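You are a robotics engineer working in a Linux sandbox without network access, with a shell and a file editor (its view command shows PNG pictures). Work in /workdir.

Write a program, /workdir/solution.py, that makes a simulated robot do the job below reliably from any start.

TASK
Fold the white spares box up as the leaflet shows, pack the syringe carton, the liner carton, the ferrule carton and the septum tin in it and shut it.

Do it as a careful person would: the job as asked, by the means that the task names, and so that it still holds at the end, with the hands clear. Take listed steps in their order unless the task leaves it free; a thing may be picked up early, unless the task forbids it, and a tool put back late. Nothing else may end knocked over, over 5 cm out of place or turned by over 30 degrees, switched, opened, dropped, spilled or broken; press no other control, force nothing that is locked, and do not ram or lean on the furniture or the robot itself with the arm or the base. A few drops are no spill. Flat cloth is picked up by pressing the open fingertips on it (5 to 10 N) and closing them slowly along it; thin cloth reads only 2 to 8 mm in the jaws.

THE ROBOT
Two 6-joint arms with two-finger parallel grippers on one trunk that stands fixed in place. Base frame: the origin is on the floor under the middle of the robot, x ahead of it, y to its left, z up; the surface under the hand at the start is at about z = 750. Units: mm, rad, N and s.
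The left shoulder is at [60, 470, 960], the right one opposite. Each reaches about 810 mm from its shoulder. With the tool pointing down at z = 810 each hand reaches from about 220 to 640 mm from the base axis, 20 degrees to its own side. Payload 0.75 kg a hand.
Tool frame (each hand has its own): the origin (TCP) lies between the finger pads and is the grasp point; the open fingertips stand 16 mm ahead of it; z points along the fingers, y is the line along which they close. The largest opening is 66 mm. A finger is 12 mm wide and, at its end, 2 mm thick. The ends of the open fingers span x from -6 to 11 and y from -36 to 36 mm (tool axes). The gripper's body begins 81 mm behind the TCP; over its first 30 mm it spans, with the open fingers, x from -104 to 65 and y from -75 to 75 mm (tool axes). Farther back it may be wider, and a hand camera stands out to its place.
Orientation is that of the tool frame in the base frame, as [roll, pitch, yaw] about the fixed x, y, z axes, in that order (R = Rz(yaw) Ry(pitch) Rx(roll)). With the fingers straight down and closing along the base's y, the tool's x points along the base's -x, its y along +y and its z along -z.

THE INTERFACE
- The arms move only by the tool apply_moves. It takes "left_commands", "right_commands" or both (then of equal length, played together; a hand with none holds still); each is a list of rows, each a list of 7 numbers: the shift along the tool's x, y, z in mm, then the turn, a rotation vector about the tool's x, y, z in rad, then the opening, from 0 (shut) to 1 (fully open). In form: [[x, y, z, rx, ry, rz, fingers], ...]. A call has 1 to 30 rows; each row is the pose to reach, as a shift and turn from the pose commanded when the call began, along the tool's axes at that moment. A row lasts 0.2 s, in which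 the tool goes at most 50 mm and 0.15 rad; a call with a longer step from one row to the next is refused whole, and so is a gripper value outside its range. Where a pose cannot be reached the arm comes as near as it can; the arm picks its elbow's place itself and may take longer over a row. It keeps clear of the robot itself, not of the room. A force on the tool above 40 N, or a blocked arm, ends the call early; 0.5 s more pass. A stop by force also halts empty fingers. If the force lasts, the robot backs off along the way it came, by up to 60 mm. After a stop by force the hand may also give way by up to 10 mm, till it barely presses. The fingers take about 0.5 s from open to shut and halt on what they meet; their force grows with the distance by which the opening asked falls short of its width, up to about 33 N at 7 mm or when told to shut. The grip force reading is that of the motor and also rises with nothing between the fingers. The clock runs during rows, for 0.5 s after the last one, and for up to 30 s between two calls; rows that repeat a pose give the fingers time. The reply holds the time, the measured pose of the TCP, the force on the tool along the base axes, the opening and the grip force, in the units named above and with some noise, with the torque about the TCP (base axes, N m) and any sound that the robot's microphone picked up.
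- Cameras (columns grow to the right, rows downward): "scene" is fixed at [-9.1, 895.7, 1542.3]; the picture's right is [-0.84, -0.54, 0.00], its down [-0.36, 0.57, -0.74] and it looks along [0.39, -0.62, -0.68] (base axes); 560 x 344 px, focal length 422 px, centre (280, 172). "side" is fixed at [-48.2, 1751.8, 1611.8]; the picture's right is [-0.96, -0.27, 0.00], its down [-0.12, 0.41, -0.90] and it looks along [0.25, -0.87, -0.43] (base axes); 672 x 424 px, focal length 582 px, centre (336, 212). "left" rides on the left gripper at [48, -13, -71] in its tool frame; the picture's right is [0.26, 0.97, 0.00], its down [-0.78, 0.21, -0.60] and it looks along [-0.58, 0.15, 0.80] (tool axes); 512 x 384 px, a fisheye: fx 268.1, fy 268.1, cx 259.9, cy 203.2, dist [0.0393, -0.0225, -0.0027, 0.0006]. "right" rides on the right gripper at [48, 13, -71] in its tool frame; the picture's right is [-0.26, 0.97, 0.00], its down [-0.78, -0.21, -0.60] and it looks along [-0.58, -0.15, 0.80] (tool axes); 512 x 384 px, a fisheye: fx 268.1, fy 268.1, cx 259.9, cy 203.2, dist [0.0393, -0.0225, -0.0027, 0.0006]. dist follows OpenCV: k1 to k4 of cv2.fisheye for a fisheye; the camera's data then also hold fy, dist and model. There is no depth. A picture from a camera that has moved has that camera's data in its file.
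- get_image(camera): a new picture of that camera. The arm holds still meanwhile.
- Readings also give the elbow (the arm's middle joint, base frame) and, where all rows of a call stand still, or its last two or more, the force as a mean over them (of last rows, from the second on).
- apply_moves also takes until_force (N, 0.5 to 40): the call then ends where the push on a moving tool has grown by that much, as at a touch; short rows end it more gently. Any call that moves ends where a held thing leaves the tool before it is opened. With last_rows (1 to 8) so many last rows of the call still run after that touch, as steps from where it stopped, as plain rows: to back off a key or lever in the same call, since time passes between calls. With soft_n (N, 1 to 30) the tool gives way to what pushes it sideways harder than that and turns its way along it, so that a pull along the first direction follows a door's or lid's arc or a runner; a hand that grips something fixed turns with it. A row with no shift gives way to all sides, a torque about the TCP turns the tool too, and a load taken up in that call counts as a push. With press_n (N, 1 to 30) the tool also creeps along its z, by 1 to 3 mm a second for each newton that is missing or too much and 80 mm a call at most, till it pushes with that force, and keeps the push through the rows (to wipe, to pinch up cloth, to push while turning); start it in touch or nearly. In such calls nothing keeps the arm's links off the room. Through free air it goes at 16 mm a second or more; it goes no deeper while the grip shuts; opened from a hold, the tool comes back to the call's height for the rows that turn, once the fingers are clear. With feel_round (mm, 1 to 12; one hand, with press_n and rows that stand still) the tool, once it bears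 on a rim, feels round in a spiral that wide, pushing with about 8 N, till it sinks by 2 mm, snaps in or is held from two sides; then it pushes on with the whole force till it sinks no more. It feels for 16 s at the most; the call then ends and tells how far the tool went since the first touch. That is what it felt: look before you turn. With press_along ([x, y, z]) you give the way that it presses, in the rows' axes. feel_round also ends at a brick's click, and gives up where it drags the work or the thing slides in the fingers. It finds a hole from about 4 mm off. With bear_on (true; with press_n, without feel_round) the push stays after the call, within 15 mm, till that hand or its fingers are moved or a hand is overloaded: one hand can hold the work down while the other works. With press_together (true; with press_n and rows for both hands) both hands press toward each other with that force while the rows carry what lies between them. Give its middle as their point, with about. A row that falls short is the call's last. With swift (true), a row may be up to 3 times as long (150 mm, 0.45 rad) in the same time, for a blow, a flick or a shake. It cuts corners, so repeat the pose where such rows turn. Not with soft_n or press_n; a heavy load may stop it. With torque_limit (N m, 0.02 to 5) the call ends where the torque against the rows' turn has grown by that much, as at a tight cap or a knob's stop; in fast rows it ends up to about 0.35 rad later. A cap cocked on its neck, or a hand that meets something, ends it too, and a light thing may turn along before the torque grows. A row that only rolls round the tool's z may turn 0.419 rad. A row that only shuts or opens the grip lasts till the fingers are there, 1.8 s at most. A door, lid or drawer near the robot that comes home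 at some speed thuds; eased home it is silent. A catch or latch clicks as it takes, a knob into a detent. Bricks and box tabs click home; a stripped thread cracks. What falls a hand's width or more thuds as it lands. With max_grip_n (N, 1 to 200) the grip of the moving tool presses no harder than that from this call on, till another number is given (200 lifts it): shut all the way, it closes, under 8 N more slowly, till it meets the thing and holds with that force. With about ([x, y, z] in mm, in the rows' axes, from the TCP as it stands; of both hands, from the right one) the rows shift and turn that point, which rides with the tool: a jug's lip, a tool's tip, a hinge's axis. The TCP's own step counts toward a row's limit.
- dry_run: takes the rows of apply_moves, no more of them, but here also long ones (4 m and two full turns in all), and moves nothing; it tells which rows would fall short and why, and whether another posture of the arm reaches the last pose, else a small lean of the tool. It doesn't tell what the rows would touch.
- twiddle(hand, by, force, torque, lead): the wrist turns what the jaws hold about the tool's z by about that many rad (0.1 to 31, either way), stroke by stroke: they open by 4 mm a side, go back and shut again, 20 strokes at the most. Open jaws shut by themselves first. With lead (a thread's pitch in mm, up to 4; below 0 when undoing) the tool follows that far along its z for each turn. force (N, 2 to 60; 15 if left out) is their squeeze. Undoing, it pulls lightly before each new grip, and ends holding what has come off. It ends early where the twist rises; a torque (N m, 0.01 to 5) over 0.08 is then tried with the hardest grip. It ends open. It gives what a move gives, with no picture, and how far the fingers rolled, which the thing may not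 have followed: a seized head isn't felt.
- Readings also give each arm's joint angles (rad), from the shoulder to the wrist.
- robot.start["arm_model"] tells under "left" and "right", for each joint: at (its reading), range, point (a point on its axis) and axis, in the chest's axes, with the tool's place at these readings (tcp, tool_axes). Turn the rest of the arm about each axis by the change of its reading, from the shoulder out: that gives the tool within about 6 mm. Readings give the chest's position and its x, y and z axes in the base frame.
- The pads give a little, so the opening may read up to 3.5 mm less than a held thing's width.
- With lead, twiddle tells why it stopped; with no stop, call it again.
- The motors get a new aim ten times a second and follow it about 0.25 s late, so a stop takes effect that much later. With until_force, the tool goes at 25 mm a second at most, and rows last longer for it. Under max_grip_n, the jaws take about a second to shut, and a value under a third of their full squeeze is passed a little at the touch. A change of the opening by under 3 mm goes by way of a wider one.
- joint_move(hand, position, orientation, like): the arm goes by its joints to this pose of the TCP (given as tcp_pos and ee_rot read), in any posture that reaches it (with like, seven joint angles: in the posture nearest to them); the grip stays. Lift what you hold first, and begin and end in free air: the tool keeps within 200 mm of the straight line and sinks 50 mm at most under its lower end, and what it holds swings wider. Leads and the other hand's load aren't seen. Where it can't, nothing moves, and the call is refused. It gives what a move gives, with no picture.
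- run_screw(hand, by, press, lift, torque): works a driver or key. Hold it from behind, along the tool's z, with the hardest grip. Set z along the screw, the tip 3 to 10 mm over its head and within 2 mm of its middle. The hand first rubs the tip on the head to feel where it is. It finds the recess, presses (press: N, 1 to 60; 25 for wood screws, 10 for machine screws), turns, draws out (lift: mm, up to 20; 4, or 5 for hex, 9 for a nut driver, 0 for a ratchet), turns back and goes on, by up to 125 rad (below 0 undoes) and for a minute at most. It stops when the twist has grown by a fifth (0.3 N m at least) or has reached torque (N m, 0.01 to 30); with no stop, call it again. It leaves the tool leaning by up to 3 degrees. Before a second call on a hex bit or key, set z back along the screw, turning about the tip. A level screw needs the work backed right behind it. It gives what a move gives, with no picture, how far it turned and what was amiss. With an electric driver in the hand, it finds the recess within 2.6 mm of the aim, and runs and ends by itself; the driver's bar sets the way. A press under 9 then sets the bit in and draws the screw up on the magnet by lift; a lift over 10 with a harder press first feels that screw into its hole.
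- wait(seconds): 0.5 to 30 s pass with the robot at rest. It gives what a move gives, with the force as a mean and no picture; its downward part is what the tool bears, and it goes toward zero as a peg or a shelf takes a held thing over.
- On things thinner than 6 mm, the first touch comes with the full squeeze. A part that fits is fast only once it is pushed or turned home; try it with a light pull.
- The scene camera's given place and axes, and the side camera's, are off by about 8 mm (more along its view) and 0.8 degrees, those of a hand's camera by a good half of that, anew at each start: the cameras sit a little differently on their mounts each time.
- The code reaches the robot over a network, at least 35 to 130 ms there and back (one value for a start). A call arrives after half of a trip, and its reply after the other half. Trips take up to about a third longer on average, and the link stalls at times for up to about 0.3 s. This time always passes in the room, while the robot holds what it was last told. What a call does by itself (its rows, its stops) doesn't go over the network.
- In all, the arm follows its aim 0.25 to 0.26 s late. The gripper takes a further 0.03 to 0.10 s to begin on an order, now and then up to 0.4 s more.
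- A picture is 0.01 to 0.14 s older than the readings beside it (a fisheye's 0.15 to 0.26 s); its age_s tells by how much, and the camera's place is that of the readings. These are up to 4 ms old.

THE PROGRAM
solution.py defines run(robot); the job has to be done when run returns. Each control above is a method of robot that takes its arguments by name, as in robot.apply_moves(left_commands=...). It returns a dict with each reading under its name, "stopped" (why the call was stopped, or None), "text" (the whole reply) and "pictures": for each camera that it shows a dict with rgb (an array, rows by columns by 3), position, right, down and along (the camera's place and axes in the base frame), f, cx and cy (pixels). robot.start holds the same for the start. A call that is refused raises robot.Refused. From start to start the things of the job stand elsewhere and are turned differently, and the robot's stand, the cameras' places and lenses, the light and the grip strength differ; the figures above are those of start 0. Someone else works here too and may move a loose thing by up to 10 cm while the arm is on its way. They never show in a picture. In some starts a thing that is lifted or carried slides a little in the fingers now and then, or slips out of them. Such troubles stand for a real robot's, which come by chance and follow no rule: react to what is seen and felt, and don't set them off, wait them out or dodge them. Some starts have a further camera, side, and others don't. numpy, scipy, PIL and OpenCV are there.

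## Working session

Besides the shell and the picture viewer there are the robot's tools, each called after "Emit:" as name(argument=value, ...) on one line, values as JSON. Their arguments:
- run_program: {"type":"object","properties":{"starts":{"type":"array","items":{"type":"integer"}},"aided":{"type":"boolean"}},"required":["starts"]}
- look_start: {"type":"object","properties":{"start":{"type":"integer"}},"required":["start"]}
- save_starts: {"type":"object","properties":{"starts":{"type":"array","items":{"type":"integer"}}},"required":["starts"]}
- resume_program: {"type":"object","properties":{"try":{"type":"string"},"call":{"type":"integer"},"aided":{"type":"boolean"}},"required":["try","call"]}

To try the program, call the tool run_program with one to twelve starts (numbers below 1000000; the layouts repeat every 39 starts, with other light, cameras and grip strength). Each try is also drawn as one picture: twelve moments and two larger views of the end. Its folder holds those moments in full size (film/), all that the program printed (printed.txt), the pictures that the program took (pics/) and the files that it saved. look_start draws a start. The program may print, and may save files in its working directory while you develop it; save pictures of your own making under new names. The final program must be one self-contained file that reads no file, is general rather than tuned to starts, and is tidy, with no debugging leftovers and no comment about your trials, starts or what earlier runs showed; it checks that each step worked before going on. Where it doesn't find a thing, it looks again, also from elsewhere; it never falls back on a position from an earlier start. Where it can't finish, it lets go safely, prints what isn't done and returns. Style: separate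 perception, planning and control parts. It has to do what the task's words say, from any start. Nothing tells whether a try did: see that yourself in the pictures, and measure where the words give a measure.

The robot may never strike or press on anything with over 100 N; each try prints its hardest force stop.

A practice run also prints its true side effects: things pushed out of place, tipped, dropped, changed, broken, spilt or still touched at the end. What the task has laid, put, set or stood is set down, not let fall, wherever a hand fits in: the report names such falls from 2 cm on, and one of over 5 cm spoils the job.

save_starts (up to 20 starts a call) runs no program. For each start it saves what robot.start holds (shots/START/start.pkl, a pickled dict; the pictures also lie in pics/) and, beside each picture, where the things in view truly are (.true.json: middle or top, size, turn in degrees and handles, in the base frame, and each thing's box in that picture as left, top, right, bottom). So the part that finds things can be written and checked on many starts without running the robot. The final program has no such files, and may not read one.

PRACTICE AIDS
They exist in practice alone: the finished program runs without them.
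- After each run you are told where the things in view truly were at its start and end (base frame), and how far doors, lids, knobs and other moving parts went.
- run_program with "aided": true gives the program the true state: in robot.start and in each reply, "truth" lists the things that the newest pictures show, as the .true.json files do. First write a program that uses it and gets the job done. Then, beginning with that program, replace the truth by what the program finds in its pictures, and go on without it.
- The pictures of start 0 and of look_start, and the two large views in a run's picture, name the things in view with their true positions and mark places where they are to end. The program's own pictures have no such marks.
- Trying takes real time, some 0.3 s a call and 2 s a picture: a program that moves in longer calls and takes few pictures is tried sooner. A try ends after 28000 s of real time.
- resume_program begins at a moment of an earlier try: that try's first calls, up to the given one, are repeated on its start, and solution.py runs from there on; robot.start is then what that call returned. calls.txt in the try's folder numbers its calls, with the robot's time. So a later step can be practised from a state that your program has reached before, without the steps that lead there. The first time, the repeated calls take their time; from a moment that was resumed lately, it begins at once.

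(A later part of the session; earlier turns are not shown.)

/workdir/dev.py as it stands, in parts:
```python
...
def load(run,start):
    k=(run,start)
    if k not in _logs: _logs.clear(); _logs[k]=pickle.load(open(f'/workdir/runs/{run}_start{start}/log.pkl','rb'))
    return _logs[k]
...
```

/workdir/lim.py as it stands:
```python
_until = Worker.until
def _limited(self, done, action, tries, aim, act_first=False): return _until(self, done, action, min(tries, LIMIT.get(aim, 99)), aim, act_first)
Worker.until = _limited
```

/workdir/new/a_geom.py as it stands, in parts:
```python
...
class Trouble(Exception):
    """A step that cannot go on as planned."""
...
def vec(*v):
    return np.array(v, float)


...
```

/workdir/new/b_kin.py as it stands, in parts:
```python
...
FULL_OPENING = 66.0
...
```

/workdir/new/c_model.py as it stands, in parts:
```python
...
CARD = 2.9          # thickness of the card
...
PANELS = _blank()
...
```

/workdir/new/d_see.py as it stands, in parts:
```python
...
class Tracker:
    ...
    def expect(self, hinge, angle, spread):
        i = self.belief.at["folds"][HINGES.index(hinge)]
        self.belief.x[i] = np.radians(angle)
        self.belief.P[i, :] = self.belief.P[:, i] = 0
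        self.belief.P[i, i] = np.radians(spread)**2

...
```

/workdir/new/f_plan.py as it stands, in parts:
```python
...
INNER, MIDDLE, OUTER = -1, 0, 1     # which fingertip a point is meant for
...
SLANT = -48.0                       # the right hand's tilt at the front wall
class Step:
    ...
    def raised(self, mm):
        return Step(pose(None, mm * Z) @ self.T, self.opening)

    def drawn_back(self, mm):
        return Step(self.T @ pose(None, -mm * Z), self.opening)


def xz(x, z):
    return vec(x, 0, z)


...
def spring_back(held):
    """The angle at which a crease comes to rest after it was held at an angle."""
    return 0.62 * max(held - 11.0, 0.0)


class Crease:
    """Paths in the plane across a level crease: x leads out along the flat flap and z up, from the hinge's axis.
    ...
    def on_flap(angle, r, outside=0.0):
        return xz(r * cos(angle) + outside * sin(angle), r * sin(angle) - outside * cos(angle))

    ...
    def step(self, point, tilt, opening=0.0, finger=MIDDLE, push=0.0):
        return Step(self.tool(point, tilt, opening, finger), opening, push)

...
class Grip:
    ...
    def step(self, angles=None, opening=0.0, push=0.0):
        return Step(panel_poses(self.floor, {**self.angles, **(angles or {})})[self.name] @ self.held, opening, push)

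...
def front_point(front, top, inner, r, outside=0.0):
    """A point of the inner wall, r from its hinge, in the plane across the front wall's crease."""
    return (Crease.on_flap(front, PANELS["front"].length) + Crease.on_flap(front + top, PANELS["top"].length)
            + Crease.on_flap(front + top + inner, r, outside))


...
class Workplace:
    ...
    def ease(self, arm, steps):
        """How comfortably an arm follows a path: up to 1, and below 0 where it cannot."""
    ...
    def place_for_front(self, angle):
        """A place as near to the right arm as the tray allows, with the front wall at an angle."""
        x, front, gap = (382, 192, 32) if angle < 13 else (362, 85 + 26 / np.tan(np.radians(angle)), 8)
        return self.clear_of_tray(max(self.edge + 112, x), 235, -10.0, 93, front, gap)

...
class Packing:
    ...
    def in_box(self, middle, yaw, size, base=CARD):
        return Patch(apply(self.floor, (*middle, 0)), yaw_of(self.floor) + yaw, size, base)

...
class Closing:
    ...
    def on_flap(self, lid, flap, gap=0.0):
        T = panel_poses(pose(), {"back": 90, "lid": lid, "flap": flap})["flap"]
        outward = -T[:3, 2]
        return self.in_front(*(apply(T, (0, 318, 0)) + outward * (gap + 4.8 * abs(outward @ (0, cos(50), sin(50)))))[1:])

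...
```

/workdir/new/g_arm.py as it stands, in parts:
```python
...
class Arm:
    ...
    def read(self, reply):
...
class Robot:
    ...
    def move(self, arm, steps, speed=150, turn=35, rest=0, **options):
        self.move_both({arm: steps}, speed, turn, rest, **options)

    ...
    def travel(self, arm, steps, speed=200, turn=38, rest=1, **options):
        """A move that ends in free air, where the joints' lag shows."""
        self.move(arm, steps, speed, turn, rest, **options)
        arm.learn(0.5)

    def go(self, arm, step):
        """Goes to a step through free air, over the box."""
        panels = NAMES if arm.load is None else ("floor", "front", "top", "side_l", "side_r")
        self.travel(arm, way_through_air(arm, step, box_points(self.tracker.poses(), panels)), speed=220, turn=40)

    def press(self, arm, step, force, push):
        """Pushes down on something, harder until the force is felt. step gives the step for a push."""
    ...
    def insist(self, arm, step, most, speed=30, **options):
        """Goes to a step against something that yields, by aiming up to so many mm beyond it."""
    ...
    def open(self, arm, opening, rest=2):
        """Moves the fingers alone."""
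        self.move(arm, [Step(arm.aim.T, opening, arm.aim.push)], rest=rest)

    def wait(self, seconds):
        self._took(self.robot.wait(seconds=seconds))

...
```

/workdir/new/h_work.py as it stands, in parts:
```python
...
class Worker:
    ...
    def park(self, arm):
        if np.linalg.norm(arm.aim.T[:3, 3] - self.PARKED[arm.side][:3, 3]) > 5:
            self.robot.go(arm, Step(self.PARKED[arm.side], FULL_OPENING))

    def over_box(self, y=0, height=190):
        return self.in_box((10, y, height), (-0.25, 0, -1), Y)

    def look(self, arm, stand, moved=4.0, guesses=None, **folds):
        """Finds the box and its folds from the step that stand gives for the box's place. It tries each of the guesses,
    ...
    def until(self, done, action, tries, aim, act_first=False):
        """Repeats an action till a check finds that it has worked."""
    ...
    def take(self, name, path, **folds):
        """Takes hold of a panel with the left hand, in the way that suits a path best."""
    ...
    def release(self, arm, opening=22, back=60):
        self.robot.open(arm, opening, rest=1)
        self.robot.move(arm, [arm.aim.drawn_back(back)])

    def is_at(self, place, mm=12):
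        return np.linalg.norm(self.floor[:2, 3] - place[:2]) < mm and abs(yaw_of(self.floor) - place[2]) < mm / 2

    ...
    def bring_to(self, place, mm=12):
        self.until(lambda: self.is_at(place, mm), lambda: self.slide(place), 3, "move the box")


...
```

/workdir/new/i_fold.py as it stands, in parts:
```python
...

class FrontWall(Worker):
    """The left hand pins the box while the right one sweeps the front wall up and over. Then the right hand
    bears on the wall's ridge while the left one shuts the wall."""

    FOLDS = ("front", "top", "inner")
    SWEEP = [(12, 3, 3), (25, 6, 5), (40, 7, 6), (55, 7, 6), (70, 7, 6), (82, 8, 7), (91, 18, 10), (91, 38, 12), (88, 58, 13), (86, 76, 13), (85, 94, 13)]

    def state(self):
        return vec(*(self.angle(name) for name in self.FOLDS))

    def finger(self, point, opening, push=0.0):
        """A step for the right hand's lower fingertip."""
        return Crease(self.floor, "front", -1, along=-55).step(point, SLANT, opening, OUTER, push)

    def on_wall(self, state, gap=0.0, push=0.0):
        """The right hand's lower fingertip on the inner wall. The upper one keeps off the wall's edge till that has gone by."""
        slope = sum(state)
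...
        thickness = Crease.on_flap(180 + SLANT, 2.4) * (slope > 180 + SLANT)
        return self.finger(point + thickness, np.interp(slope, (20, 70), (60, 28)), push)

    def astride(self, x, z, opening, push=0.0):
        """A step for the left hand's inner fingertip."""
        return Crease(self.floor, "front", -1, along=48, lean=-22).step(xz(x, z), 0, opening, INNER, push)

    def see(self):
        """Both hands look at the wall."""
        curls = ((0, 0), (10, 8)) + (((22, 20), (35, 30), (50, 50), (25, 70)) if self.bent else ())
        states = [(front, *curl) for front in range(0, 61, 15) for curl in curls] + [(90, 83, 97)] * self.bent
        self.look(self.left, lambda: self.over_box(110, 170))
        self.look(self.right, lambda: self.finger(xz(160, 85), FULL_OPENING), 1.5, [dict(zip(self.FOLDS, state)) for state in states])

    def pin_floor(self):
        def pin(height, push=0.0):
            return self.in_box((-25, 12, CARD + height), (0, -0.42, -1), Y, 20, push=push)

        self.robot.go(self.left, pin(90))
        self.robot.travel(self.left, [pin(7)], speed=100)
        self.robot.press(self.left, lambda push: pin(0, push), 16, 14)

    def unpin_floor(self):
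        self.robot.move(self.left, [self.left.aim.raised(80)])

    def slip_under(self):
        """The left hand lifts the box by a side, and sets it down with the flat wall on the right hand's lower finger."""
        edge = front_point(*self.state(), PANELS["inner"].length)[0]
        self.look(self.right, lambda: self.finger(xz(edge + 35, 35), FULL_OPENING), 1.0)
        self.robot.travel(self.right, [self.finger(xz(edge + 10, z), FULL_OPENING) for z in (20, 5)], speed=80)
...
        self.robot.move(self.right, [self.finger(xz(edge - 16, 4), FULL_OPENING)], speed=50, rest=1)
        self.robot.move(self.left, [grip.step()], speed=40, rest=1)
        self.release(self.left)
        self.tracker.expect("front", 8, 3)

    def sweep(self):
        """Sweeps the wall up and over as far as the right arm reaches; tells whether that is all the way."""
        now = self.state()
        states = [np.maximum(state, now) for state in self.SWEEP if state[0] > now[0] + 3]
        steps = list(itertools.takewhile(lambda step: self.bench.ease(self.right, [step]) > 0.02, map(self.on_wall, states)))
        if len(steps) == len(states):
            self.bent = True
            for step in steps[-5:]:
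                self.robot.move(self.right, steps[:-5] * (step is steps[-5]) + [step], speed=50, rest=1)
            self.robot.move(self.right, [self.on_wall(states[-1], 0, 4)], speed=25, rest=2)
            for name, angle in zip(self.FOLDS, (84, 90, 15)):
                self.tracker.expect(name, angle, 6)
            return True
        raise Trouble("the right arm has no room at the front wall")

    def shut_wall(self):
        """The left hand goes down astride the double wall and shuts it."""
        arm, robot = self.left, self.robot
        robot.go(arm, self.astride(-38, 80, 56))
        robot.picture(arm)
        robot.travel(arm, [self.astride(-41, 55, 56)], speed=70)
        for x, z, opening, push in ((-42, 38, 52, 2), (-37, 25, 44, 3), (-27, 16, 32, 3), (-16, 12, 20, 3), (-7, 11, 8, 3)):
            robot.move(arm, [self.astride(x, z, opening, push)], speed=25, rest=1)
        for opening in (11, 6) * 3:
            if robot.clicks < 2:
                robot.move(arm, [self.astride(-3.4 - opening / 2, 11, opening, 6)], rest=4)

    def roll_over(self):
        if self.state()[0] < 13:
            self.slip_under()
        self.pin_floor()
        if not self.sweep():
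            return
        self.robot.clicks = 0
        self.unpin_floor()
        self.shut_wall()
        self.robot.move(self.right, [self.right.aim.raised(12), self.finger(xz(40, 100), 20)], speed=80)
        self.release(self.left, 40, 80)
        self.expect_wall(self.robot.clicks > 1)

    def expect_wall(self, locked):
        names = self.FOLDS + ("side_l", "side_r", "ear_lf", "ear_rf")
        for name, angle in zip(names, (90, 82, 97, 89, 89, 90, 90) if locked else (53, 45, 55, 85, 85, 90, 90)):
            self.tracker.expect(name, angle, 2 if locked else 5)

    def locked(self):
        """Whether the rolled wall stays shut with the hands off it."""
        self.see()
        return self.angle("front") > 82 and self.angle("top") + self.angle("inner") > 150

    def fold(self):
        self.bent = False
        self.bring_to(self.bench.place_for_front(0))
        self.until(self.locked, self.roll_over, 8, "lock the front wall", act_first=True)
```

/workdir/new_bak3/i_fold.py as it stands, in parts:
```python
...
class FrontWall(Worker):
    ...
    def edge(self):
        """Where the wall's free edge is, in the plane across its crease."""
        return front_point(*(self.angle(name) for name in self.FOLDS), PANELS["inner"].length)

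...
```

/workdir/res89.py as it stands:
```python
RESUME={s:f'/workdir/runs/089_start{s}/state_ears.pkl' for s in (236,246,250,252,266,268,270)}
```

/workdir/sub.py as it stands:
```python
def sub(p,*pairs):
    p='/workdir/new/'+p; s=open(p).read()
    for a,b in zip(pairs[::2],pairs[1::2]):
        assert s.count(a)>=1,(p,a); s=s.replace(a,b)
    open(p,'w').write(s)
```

View /workdir/runs/092_start236/film.png

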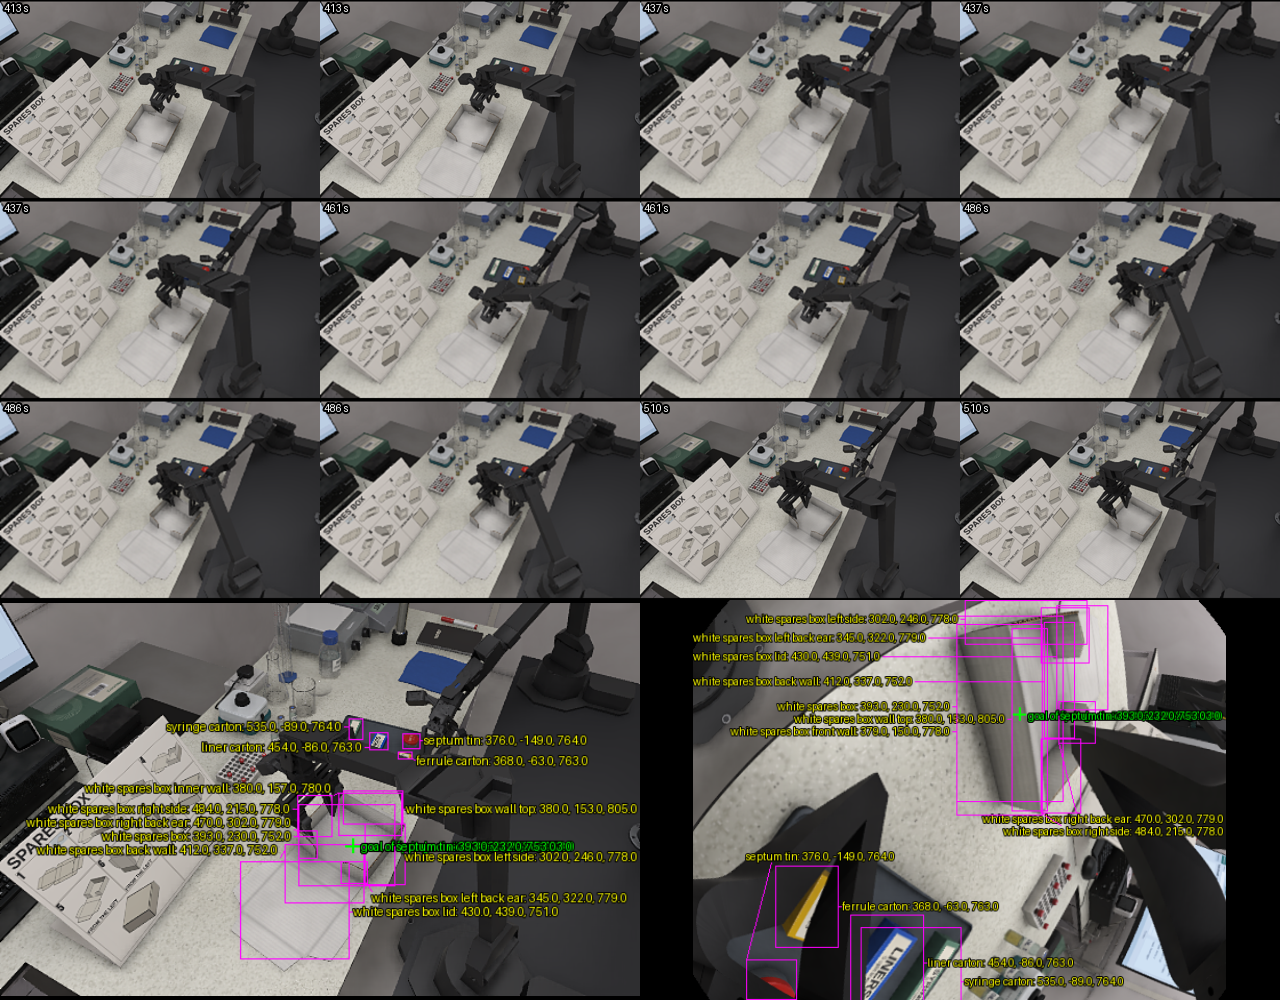

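```bash
cd /workdir; python3 - <<'EOF'
s=open('new/i_fold.py').read()
k=s.index('class FrontWall')
s=s[:k]+'''class FrontWall(Worker):
    """The left hand pins the box while the right one sweeps the front wall up and over. Then the left hand
    shuts the double wall, and the right one presses its tabs home."""

    FOLDS = ("front", "top", "inner")
    RISING = [(12, 3, 3), (25, 6, 5), (40, 7, 6), (55, 7, 6), (70, 7, 6), (82, 8, 7)]
    BENDING = [(90, 18, 10), (90, 38, 12), (87, 58, 13), (85, 76, 14), (84, 92, 15)]

    def __init__(self, robot, bench):
        super().__init__(robot, bench)
        self.bent = False

    def state(self):
        return vec(*(self.angle(name) for name in self.FOLDS))

    def expect_wall(self, state, spread):
        for name, angle in zip(self.FOLDS, state):
            self.tracker.expect(name, angle, spread)

    def finger(self, point, opening, push=0.0):
        """A step for the right hand's lower fingertip."""
        return Crease(self.floor, "front", -1, along=-55).step(point, SLANT, opening, OUTER, push)

    def on_wall(self, state, gap=0.0):
        """The right hand's lower fingertip on the inner wall, near its free edge."""
        slope = sum(state)
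        point = front_point(*state, np.interp(slope, (20, 60), (35, 39)), CARD / 2 + gap)
        thickness = Crease.on_flap(180 + SLANT, 2.4) * (slope > 180 + SLANT)
        return self.finger(point + thickness, np.interp(slope, (20, 70), (60, 28)), 0 if gap else np.interp(slope, (115, 165), (0, 10)))

    def astride(self, x, z, opening, push=0.0):
        """A step for the left hand's inner fingertip."""
        return Crease(self.floor, "front", -1, along=48, lean=-22).step(xz(x, z), 0, opening, INNER, push)

    def see(self):
        """Both hands look at the wall."""
        guesses = [{"front": front} for front in range(0, 61, 12)]
        if self.bent:
            states = [(front, *curl) for front in (25, 52) for curl in ((5, 2), (30, 5), (50, 20), (45, 50))] + [(90, 82, 97)]
            guesses = [dict(zip(self.FOLDS, state)) for state in states]
        self.look(self.left, lambda: self.over_box(110, 170), guesses=guesses)
        self.look(self.right, lambda: self.finger(xz(160, 85), FULL_OPENING), 1.5, guesses)

    def pin_floor(self):
        def pin(height, push=0.0):
            return self.in_box((-25, 12, CARD + height), (0, -0.42, -1), Y, 20, push=push)

        self.robot.go(self.left, pin(90))
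        self.robot.travel(self.left, [pin(7)], speed=100)
        self.robot.press(self.left, lambda push: pin(0, push), 16, 14)

    def unpin_floor(self):
        self.robot.move(self.left, [self.left.aim.raised(80)])

    def slip_under(self):
        """The left hand lifts the box by a side, and sets it down with the flat wall on the right hand's lower finger."""
        def finger(beyond, z):
            return self.finger(xz(front_point(*self.state(), PANELS["inner"].length)[0] + beyond, z), FULL_OPENING)

        self.look(self.right, lambda: finger(35, 35), 1.0)
        self.robot.travel(self.right, [finger(10, 20), finger(10, 5)], speed=80)
        grip = self.take("side_l", lambda grip: [grip.step(), grip.step().raised(32)])
        self.robot.move(self.left, [grip.step().raised(32)], speed=60, rest=1, carrying=True)
        self.robot.move(self.right, [finger(-16, 4)], speed=50, rest=1)
        self.robot.move(self.left, [grip.step()], speed=40, rest=1)
        self.release(self.left)

    def approach_wall(self):
        """Brings the right hand's lower fingertip beside the raised wall."""
        self.robot.go(self.right, self.on_wall(self.state(), 14).drawn_back(30))
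        self.robot.travel(self.right, [self.on_wall(self.state(), 6)], speed=60)

    def sweep_path(self):
        """The states of the wall on its way up and over, as far as the right arm reaches; and whether that is all the way."""
        now = self.state()
        states = [np.maximum(state, now) for state in self.RISING + self.BENDING if state[0] > now[0] + 3]
        if self.bent and now[1:].sum() > 35:
            end = vec(86, max(now[1] + 10, 102 - now[2]), now[2] + 10)
            states = [now + t * (end - now) for t in np.linspace(0.2, 1, 5)]
        reached = list(itertools.takewhile(lambda state: self.bench.ease(self.right, [self.on_wall(state)]) > 0.02, states))
        if len(reached) == len(states):
            return states, True
        return [state for state in reached if state[0] < 75], False

    def raise_partly(self, states):
        """Creases the wall so that it stays raised, and the box can go nearer to the right arm."""
        self.robot.move(self.right, [self.on_wall(state) for state in states], speed=60, rest=1)
        self.robot.wait(3)
        self.robot.move(self.right, [self.on_wall(state, 5) for state in states[::-1] if state[0] > 20], speed=90)
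        self.robot.move(self.right, [self.right.aim.drawn_back(50)])
        self.tracker.expect("front", spring_back(states[-1][0]), 8)

    def shut_wall(self):
        """The left hand goes down astride the double wall, takes the inner wall over from the right hand and swings it home."""
        left, robot = self.left, self.robot
        robot.go(left, self.astride(-41, 80, 56))
        robot.travel(left, [self.astride(-41, 62, 56)], speed=70)
        robot.move(left, [self.astride(-41, 38, 50, 4)], speed=30, rest=1)
        robot.insist(left, self.astride(-36, 26, 43, 4), 10, speed=25)
        robot.move(self.right, [self.right.aim.raised(8), self.finger(xz(-26, 66), 28)], speed=50)
        robot.move(left, [self.astride(-27, 19, 32), self.astride(-16, 17, 20), self.astride(-6.5, 18, 6)], speed=20, rest=3, late=True)

    def press_home(self):
        """The right hand presses the wall's ridge down while the left one works its sides, till both tabs click."""
        def beside(opening):
            self.robot.move(self.left, [self.astride(-3.4 - opening / 2, 17, opening)], rest=4)

        if self.left.width > 11.5:
            self.robot.move(self.left, [self.astride(-6.5, 21, 4)], speed=15, rest=5)
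        for push in (8, 16, 24, 32, 40):
            if self.robot.clicks < 2:
                beside(11.5)
                if self.right.force[2] < 26:
                    self.robot.move(self.right, [self.finger(xz(-26, 48), 28, push)], speed=25, rest=2)
            if self.robot.clicks < 2:
                beside(6)

    def roll_over(self):
        flat = self.state()[0] < 13
        place = self.bench.place_for_front(self.state()[0])
        if not self.is_at(place, 25):
            self.park(self.right)
            self.bring_to(place)
            self.see()
        states, all_the_way = self.sweep_path()
        if not states:
            raise Trouble("the right arm has no room at the front wall")
        if flat:
            self.slip_under()
        self.pin_floor()
        if not flat:
            self.approach_wall()
        if not all_the_way:
            self.raise_partly(states)
            return self.unpin_floor()
        self.bent, self.robot.clicks = True, 0
        self.expect_wall((52, 50, 25), 5)
        self.robot.move(self.right, [self.on_wall(state) for state in states], speed=50, rest=1)
        self.robot.insist(self.right, self.on_wall(states[-1]), 10)
        self.unpin_floor()
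        self.shut_wall()
        self.press_home()
        self.robot.move(self.right, [self.right.aim.raised(15), self.finger(xz(40, 100), 28)], speed=80)
        self.release(self.left, 40, 80)
        self.expect_wall((90, 82, 97) if self.robot.clicks else (52, 45, 50), 3)
        for name in ("side_l", "side_r", "ear_lf", "ear_rf"):
            self.tracker.expect(name, 89, 2 if self.robot.clicks else 5)

    def locked(self):
        """Whether the rolled wall stays shut with the hands off it."""
        self.see()
        return self.angle("front") > 82 and self.angle("top") + self.angle("inner") > 150

    def fold(self):
        self.bring_to(self.bench.place_for_front(0))
        self.until(self.locked, self.roll_over, 8, "lock the front wall", act_first=True)
'''
open('new/i_fold.py','w').write(s)
EOF
./mk res89.py "LAST='front'" "LIMIT={'lock the front wall':2}" lim.py
```

```text
ok
```

Emit:
resume_program(try="089_start236", call=201, aided=true)

```text
start 236: the program ran to its end; ended at 524 s after 56 calls; force stops 0; side effects: none; picture: runs/093_start236/film.png
truly, at the start (base frame, mm): white spares box middle [460.0, 214.0, 751.0], turned -14.0 degrees; syringe carton middle [535.0, -89.0, 764.0], turned -82.0 degrees; white spares box inside top [460.0, 216.0, 753.0], turned -14.0 degrees; liner carton middle [454.0, -86.0, 763.0], turned -87.0 degrees; ferrule carton middle [368.0, -63.0, 763.0], turned -80.0 degrees; septum tin middle [376.0, -149.0, 764.0], turned -84.0 degrees; grey picking tray middle [447.0, -97.0, 756.0], turned -84.0 degrees; white spares box left side middle [345.0, 242.0, 751.0], turned to 0.0 degrees (shut 90.0, open 0.0); white spares box left front ear middle [320.0, 138.0, 751.0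], turned to -0.0 degrees (shut 90.0, open 0.0); white spares box front wall middle [435.0, 109.0, 751.0], turned to -0.0 degrees (shut 90.0, open 0.0); white spares box wall top middle [428.0, 80.0, 751.0], turned to -0.0 degrees (shut 90.0, open 0.0); white spares box inner wall middle [421.0, 52.0, 751.0], turned to -0.0 degrees (shut 90.0, open 0.0); white spares box left back ear middle [370.0, 347.0, 751.0], turned to 0.0 degrees (shut 90.0, open 0.0); white spares box back wall middle [485.0, 320.0, 751.0], turned to -0.0 degrees (shut 90.0, open 0.0); white spares box right side middle [575.0, 187.0, 751.0], turned to 0.0 degrees (shut 90.0, open 0.0); white spares box right front ear middle [550.0, 82.0, 751.0], turned to -0.0 degrees (shut 90.0, open 0.0)
truly, at the end (base frame, mm): white spares box middle [385.0, 228.0, 752.0], turned -9.0 degrees; syringe carton middle [535.0, -89.0, 764.0], turned -82.0 degrees; white spares box inside top [385.0, 230.0, 753.0], turned -9.0 degrees; liner carton middle [454.0, -86.0, 763.0], turned -87.0 degrees; ferrule carton middle [368.0, -63.0, 763.0], turned -80.0 degrees; septum tin middle [376.0, -149.0, 764.0], turned -84.0 degrees; white spares box right back ear middle [460.0, 301.0, 779.0], turned to 78.9 degrees (shut 90.0, open 0.0); white spares box wall top middle [372.0, 151.0, 805.0], turned to 80.7 degrees (shut 90.0, open 0.0); white spares box left front ear middle [310.0, 160.0, 779.0], turned to 89.6 degrees (shut 90.0, open 0.0); white spares box left back ear middle [335.0, 318.0, 779.0], turned to 83.6 degrees (shut 90.0, open 0.0); white spares box front wall middle [372.0, 147.0, 778.0], turned to 89.5 degrees (shut 90.0, open 0.0); white spares box back wall middle [401.0, 335.0, 752.0],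 turned to -0.4 degrees (shut 90.0, open 0.0); white spares box inner wall middle [373.0, 154.0, 779.0], turned to 98.4 degrees (shut 90.0, open 0.0); white spares box right side middle [475.0, 214.0, 778.0], turned to 88.8 degrees (shut 90.0, open 0.0); white spares box lid middle [417.0, 437.0, 751.0], turned to 0.3 degrees (shut 90.0, open 0.0); white spares box right front ear middle [434.0, 141.0, 779.0], turned to 89.6 degrees (shut 90.0, open 0.0)
truly, parts that move: white spares box left side turns from 90 (shut) to 0 (open) degrees: 0 at the start, 0 to 88.8 on the way, 88.8 at the end; white spares box left front ear turns from 90 (shut) to 0 (open) degrees: -0 at the start, -0 to 100.8 on the way, 89.6 at the end; white spares box front wall turns from 90 (shut) to 0 (open) degrees: -0 at the start, -0 to 91.8 on the way, 89.5 at the end; white spares box wall top turns from 90 (shut) to 0 (open) degrees: -0 at the start, -0 to 80.8 on the way, 80.7 at the end; white spares box inner wall turns from 90 (shut) to 0 (open) degrees: -0 at the start, -0 to 111.1 on the way, 98.4 at the end; white spares box left back ear turns from 90 (shut) to 0 (open) degrees: 0 at the start, 0 to 83.6 on the way, 83.6 at the end; white spares box back wall turns from 90 (shut) to 0 (open) degrees: -0 at the start, -0.5 to 1.3 on the way, -0.4 at the end; white spares box right side turns from 90 (shut) to 0 (open) degrees: 0 at the start, 0 to 88.8 on the way, 88.8 at the end
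```

```bash
cd /workdir; SKIP=go ./tq 093 236 225 290
```

```text
225 pin_floor L(-25,12,6 w19 F18) R(-54,-151,32 w66 F3) @391,236,0,y-10 f8 t4 i3 b0
226 roll_over R(-54,-28,70 w28 F12) f92 t43 i49 lf101
227 insist i51
228 insist R(-54,-28,66 w28 F14) sr83 t41 i57 lf100
229 insist f91 t39 i63 lf99
230 unpin_flo L(-24,13,82 w20 F-8) R(-54,-30,62 w28 F12) sr84 t37 i70 lf98
232 shut_wall L(47,-68,60 w56 F5) R(-57,-30,60 w27 F12) sr85 f90 t51 i58 lf97
233 shut_wall L(46,-66,40 w50 F8) t55 i69 lf93
234 insist L(45,-64,26 w44 F7) sr86 t54 i82 lf92
235 insist L(48,-68,25 w44 F4) @391,232,0,y-12 f89 t55 i84
236 insist t56 i83 lf91
237 insist t57 i77
238 shut_wall L(49,-67,27 w43 F1) R(-56,-43,87 w29 F-5) f87 t58 i78 lf89
239 shut_wall L(47,-82,19 w8 g23 F7) @388,231,0,y-11 sr88 f90 t70 i110 lf90
240 beside L(47,-82,19 w12 g2 F6) t66 i109
241 press_hom R(-55,-46,62 w28 F10) t67
242 beside L(47,-82,19 w8 g23 F9) t69 i111
243 beside L(47,-82,18 w11 F4) i110
244 press_hom R(-55,-46,62 w28 F16) 
245 beside L(47,-82,18 w9 g15 F5) i111
246 beside L(47,-82,17 w12 F3) i110
248 beside L(47,-82,17 w8 g22 F5) t70
249 beside L(47,-82,17 w11 F2) sr89 t81 i98 heard: click, click
251 roll_over R(-56,-110,120 w29 F-5) @385,228,1,y-9 
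252 release L(46,-83,15 w40 F1) 
253 release L(76,-78,89 w40 F-0) 
255 SEE see l 25 0.89 d(-2,3,y0) f91/90 t80/81 i96/98
257 SEE see r 33 0.93 d(-1,2,y0) f89/90 t85/81!! i97/98
STATE front call 257 524s cpu 9 real 167
DONE
```

```bash
cd /workdir; python3 - <<'EOF'
from sub import sub
sub('i_fold.py','np.interp(slope, (115, 165), (0, 10))','np.interp(slope, (138, 185), (0, 10))')
EOF
for s in 234 236 246 250 252 255 266 268 270 271; do echo == $s; grep -E "^[0-9]+ [0-9]+s (fork|fold_side)|no hold|SEE look<look_at_flap" runs/089_start$s/more.txt | sed -E 's/R\([^)]*\) //; s/<[a-z_]*//; s/ [0-9]+s / /; s/Trying again to fold a side up: /   /; s/ SEE look l ok .* d\(/ SEE d(/' | awk '/fork/{n++; if(n%3==1){print "     " prev; next}} /SEE/{prev=$0; next} /fold_side/{k++; if(k%2==1)print; next} {print}' | cut -c1-95 | head -16; done
```

```text
== 234
     61 SEE d(-4,1,y0) sr24/23
64 fork L(121,-0.9,5.8 w27.7 g2 F4) | 341,289,0,y-4 sr=22 
65 fork L(102,-0.3,38.3 w6.7 g14 F-4) | 324,291,4,y-4 sr=49 
   no hold on side_r
     75 SEE d(-3,0,y0)
86 fork L(123,0.5,6.8 w27.1 g0 F3) | 345,287,0,y-2 sr=21 
87 fork L(101,-0.5,37.3 w6.9 g11 F-6) | 332,288,4,y-3 sr=52 
   no hold on side_r
     97 SEE d(-2,1,y0)
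108 fork L(123,0.3,8.4 w28.0 g0 F3) | 347,286,1,y-1 
109 fork L(97,-2.0,35.0 w2.6 g24 F-5) | 342,285,1,y-2 sr=72 
110 fold_side L(66,-0.9,24.6 w2.5 g24 F12) | 346,286,0,y0 sr=139 rf=-4 rb=-4 
     143 SEE d(-2,3,y0) sl24/20!!
146 fork L(-121,-1.1,8.2 w27.0 g0 F5) | 435,301,0,y-1 
147 fork L(-101,0.8,35.2 w7.5 g14 F2) | 449,304,3,y0 sl=46 
   no hold on side_l
== 236
     95 SEE d(-1,1,y-0) sr25/25
98 fork L(121,-1.4,7.8 w26.3 g4 F5) | 411,290,0,y-15 sr=27 
99 fork L(101,-1.0,38.1 w3.2 g14 F-4) | 408,292,4,y-16 sr=67 
100 fold_side L(68,-0.8,23.9 w2.6 g33 F8) | 410,293,0,y-14 sl=1 sr=140 rf=-5 rb=-5 
     131 SEE d(-2,1,y-1) sl22/19
134 fork L(-123,-0.6,7.6 w26.6 g0 F6) | 458,301,0,y0 sl=18 
135 fork L(-100,-1.3,38.0 w4.3 g19 F3) | 464,297,1,y-1 sl=60 
136 fold_side L(-60,-0.2,27.4 w2.1 g33 F16) | 451,297,0,y-1 sl=141 lf=-6 lb=-6 
     512 SEE d(-4,3,y-0) t85/79!! i94/100!! fl31/28
515 fork L(2,308.8,6.5 w23.2 g1 F3) | 396,224,1,y-11 fl=26 
516 fork L(1,292.7,27.7 w2.2 g33 F-4) | 395,224,1,y-11 fl=74 
== 246
     62 SEE d(0,-0,y-0) sr20/18
65 fork L(126,-1.1,8.5 w26.0 g0 F3) | 342,288,0,y1 
66 fork L(101,-0.3,38.2 w7.9 g14 F-5) | 324,289,5,y1 sr=46 
   no hold on side_r
     76 SEE d(0,-1,y-0)
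87 fork L(124,-1.3,8.4 w26.6 g0 F3) | 338,288,0,y2 sr=21 
88 fork L(101,1.1,38.9 w7.9 g11 F-5) | 323,289,6,y2 sr=47 
   no hold on side_r
     98 SEE d(2,0,y-1)
109 fork L(122,-0.3,6.6 w27.2 g0 F4) | 347,290,0,y3 sr=22 
110 fork L(102,0.6,38.2 w6.2 g11 F-5) | 335,291,4,y3 sr=55 
   no hold on side_r
     120 SEE d(1,-0,y-1)
123 fork L(120,-1.7,7.2 w27.9 g0 F3) | 322,291,0,y2 sr=25 
124 fork L(99,0.3,34.1 w2.1 g29 F-4) | 321,293,1,y2 sr=74 
125 fold_side L(69,0.5,24.2 w3.0 g29 F9) | 323,293,0,y3 sr=140 rf=-5 rb=-5 
== 250
     61 SEE d(-3,1,y0) sr23/21
64 fork L(124,-1.6,8.4 w27.0 g0 F3) | 344,343,0,y11 
65 fork L(101,-0.5,38.3 w6.5 g15 F-5) | 330,344,4,y10 sr=52 
   no hold on side_r
     75 SEE d(-1,2,y-0)
86 fork L(122,0.3,7.1 w28.5 g2 F4) | 352,342,0,y11 sr=23 
87 fork L(100,0.4,36.5 w8.4 g9 F-5) | 333,342,4,y9 sr=49 
   no hold on side_r
     97 SEE d(-1,2,y-0)
100 fork L(121,-0.9,8.0 w28.2 g0 F3) | 323,341,0,y9 sr=24 
101 fork L(101,0.3,34.2 w8.3 g8 F-5) | 310,342,4,y8 sr=51 
   no hold on side_r
     111 SEE d(-2,2,y-0)
122 fork L(120,0.7,9.1 w27.7 g0 F1) | 353,341,0,y10 STOP stopped in row 4 (left hand): the held
123 fork L(123,-0.5,9.8 w27.7 g0 F-1) | 353,341,0,y10 
     111 SEE d(-2,2,y-0)
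== 252
     63 SEE d(-1,1,y-0) sr21/20
66 fork L(126,-0.3,7.1 w26.1 g0 F3) | 338,286,0,y8 sr=18 
67 fork L(101,-0.1,38.3 w7.2 g15 F-4) | 322,285,4,y7 sr=49 
   no hold on side_r
     77 SEE d(-0,1,y-0)
88 fork L(123,-0.3,7.9 w27.1 g0 F4) | 346,284,1,y8 
89 fork L(99,0.3,36.1 w7.6 g10 F-5) | 330,283,5,y8 sr=50 
   no hold on side_r
     99 SEE d(-1,1,y0)
102 fork L(121,-0.3,7.6 w27.9 g0 F3) | 325,280,1,y7 sr=24 
103 fork L(100,0.4,34.7 w2.2 g33 F-4) | 325,281,1,y7 sr=74 
104 fold_side L(68,-0.3,24.8 w2.5 g33 F7) | 327,280,0,y8 sr=140 rf=-6 rb=-6 
     135 SEE d(-0,3,y0) sl21/18
138 fork L(-123,-0.8,7.8 w27.2 g0 F4) | 437,302,1,y4 sl=19 
139 fork L(-102,0.1,37.9 w6.4 g16 F0) | 447,303,3,y4 sl=50 
   no hold on side_l
== 255
     62 SEE d(-1,1,y-0) sr25/24
65 fork L(120,-1.0,7.3 w27.5 g0 F3) | 411,288,0,y-1 
66 fork L(102,-0.7,37.9 w8.0 g9 F-4) | 401,289,6,y-2 sl=1 sr=50 
   no hold on side_r
     76 SEE d(-2,0,y0)
79 fork L(122,-0.9,7.8 w27.0 g0 F3) | 391,290,0,y-3 sr=24 
80 fork L(101,0.1,35.1 w1.9 g25 F-4) | 392,292,1,y-3 sr=74 
81 fold_side L(69,1.1,26.1 w3.0 g25 F10) | 395,292,0,y-1 sr=139 rf=-4 rb=-4 
     113 SEE d(-1,1,y-0) sl20/19
116 fork L(-126,-0.8,7.7 w25.4 g0 F6) | 454,304,0,y1 sl=17 
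117 fork L(-100,-0.3,39.9 w6.7 g18 F4) | 470,302,5,y0 sl=46 
   no hold on side_l
Trying again to turn an ear in: no hold on ear_lb
Trying again to turn an ear in: no hold on ear_lb
Trying again to turn an ear in: no hold on ear_lb
Trying again to turn an ear in: no hold on ear_lb
== 266
     61 SEE d(-2,-3,y-1) sr23/22
64 fork L(122,-0.3,7.6 w26.8 g0 F3) | 409,293,0,y5 
65 fork L(101,-0.2,38.4 w5.4 g13 F-4) | 400,294,3,y4 sl=2 sr=58 
66 fold_side L(65,-0.5,26.2 w3.4 g22 F8) | 411,292,0,y8 sl=1 sr=139 rf=-5 rb=-5 
     99 SEE d(-0,-5,y-2) sl21/20
102 fork L(-124,-0.2,8.0 w26.4 g1 F5) | 452,308,0,y1 sl=18 
103 fork L(-101,-0.7,38.8 w6.8 g16 F2) | 464,306,5,y0 sl=46 
   no hold on side_l
     113 SEE d(0,-5,y-1)
125 fork L(-122,-0.5,8.7 w26.7 g0 F3) | 445,311,1,y1 
126 fork L(-99,-1.4,37.8 w5.9 g14 F3) | 456,310,3,y1 sl=55 
127 fold_side L(-62,-1.1,25.6 w2.6 g22 F12) | 442,310,0,y0 sl=140 lf=-5 lb=-5 
== 268
     62 SEE d(3,3,y1) sr21/20
65 fork L(125,1.1,6.4 w27.4 g0 F3) | 334,290,0,y-7 sr=19 
66 fork L(101,-0.1,39.1 w2.1 g33 F-3) | 334,289,1,y-7 sl=1 sr=75 
67 fold_side L(64,0.7,27.9 w2.6 g33 F10) | 337,289,0,y-5 sr=140 rf=-6 rb=-6 
     100 SEE d(4,1,y-0) sl21/19 rb0/-4?!!
103 fork L(-125,0.8,8.8 w26.6 g0 F4) | 431,309,0,y2 
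104 fork L(-101,0.8,39.0 w0.0 g26 F1) | 437,311,0,y4 sl=18 
   no hold on side_l
     112 SEE d(3,1,y-0) sl21/18 rb0/-4?!!
115 fork L(-123,-3.5,9.1 w26.5 g0 F4) | 443,313,0,y5 rf=-2 
116 fork L(-102,1.1,38.8 w5.9 g17 F3) | 453,317,3,y5 sl=52 rf=4 
117 fold_side L(-60,0.9,27.7 w2.2 g33 F13) | 435,313,0,y4 sl=141 lf=-6 lb=-6 rf=-2 
== 270
     63 SEE d(2,6,y1) sr21/19
66 fork L(124,0.9,7.1 w25.9 g0 F4) | 406,308,0,y11 sr=18 
67 fork L(101,-1.5,42.9 w2.0 g33 F-4) | 409,306,2,y11 sl=1 sr=74 
68 fold_side L(65,-4.0,30.7 w2.8 g33 F10) | 414,306,0,y12 sr=140 rf=-6 rb=-6 
     125 SEE d(2,7,y0) sl24/26 rf-0/-6?!! rb0/-7?!!
128 fork L(-123,-0.5,7.9 w26.9 g0 F5) | 454,309,0,y0 sl=24 
129 fork L(-100,-0.1,36.3 w1.8 g33 F3) | 455,308,1,y-1 sl=74 
130 fold_side L(-64,-0.1,24.5 w2.3 g34 F13) | 454,309,0,y-1 sl=140 lf=-6 lb=-6 
== 271
     62 SEE d(-4,5,y0) sr21/20
65 fork L(124,-1.5,9.1 w26.2 g0 F2) | 408,288,1,y-1 
66 fork L(100,-1.0,37.8 w7.5 g16 F-4) | 391,288,4,y-2 sl=1 sr=48 
   no hold on side_r
     78 SEE d(-3,3,y0)
89 fork L(124,-0.6,7.6 w27.2 g0 F3) | 420,284,0,y0 
90 fork L(101,-1.0,39.2 w6.0 g18 F-3) | 403,284,4,y0 sl=2 sr=52 
   no hold on side_r
     100 SEE d(-1,5,y1)
103 fork L(122,-0.4,7.8 w27.1 g0 F3) | 395,285,0,y-1 
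104 fork L(101,-0.2,34.7 w8.5 g9 F-5) | 381,287,4,y-1 sr=51 
   no hold on side_r
     114 SEE d(-1,4,y1)
125 fork L(120,-0.4,6.8 w28.1 g0 F3) | 415,282,0,y0 sr=25 
126 fork L(100,-0.0,34.8 w6.1 g9 F-4) | 405,283,3,y0 sr=57 
   no hold on side_r
```

```bash
cd /workdir; python3 - <<'EOF'
import json,glob,os
out=[]
for s in range(39):
    fs=[f for k in range(8) for f in glob.glob(f'shots/{s+39*k}/**/*scene*.true.json',recursive=True)]
    if not fs: continue
    t=json.load(open(fs[0])); t=t if isinstance(t,list) else t.get('things',t)
    b=[x for x in t if x['name']=='white spares box']
    if b: out.append(f"{s}:{b[0]['centre'][0]:.0f},{b[0]['centre'][1]:.0f},y{b[0]['yaw']:.0f}")
print(' '.join(out))
EOF
for s in 240 258; do grep -E "BENCH|drag" runs/089_start$s/more.txt | head -8 | sed -E 's/R\([^)]*\) //' | cut -c1-110; done; grep -h BENCH runs/089*/more.txt | cut -c1-60
```

```text
0:412,257,y0 1:455,260,y32 2:460,215,y-14 3:389,211,y-4 4:398,273,y-10 5:435,283,y15 6:367,315,y31 7:377,279,y0 8:434,267,y9 9:392,211,y-6 10:393,181,y-7 11:451,300,y6 12:348,249,y2 13:459,167,y7 14:374,104,y-10 15:431,269,y-7 16:375,393,y15 17:490,296,y0 18:346,263,y9 19:396,392,y29 20:379,278,y6 21:472,215,y1 22:342,217,y-17 23:445,290,y-1 24:341,173,y29 25:348,224,y-13 26:415,230,y-12 27:404,256,y-8 28:381,252,y12 29:484,197,y1 30:377,207,y-10 31:442,306,y0 32:481,277,y8 33:434,235,y30 34:374,211,y-5 35:484,242,y11 36:470,337,y15 37:454,216,y0 38:356,263,y3
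BENCH edge 180 tray [384. -40.] 140.0 ([385.0, -44.0, 756.0], 50.0)
22 SEE look<drag l ok 24 0.87 0.3s at 368,316,y32 d(1,1,y1)
23 53s drag<slide L(1,0.7,11.3 w65.9 g0 F5) | 367,315,0,y31 
24 54s drag<slide L(-1,3.5,3.2 w65.9 g0 F18) | 367,315,0,y31 
25 56s drag<slide L(-12,11.0,3.5 w65.3 g0 F14) | 364,319,0,y31 
26 58s drag<slide L(-12,18.4,3.8 w65.1 g0 F14) | 361,325,0,y31 
27 59s drag<slide L(0,-0.1,81.7 w66.0 g0 F-7) | 360,326,0,y31 
31 SEE look<drag l ok 23 0.87 0.2s at 361,328,y31 d(1,2,y-0)
BENCH edge 180 tray [ 424. -260.] 104.0 ([422.0, -269.0, 756.0], 13.0)
20 SEE look<drag l ok 20 0.93 0.2s at 342,175,y29 d(1,2,y0)
21 48s drag<slide L(2,-0.7,10.7 w65.9 g0 F4) | 341,173,0,y29 
22 49s drag<slide L(1,3.0,2.9 w65.6 g0 F16) | 341,173,0,y29 
23 53s drag<slide L(58,92.3,3.4 w64.7 g0 F17) | 354,279,0,y25 rf=1 
24 54s drag<slide L(65,98.3,3.7 w64.6 g0 F18) | 356,287,0,y24 
25 55s drag<slide L(-1,-0.3,84.0 w65.9 g0 F-8) | 356,287,0,y24 
29 SEE look<drag l ok 22 0.92 0.3s at 356,286,y24 d(-0,-1,y-0)
BENCH edge 180 tray [ 392. -132.] 148.0 ([392.0, -135.0, 756
BENCH edge 274 tray [448. -96.] 6.0 ([447.0, -97.0, 756.0], 
BENCH edge 180 tray [384. -40.] 140.0 ([385.0, -44.0, 756.0]
BENCH edge 180 tray [ 368. -176.] 154.0 ([370.0, -179.0, 756
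BENCH edge 180 tray [348.   4.] 168.0 ([347.0, 1.0, 756.0], 
BENCH edge 180 tray [ 396. -124.] 140.0 ([395.0, -127.0, 756
BENCH edge 274 tray [ 460. -184.] 4.0 ([461.0, -192.0, 756.0
BENCH edge 180 tray [ 424. -260.] 104.0 ([422.0, -269.0, 756
BENCH edge 275 tray [500. -88.] 174.0 ([503.0, -81.0, 756.0]
BENCH edge 180 tray [ 368. -264.] 100.0 ([366.0, -273.0, 756
BENCH edge 277 tray [488. -44.] 134.0 ([481.0, -56.0, 756.0]
BENCH edge 272 tray [ 524. -120.] 178.0 ([521.0, -125.0, 756
```

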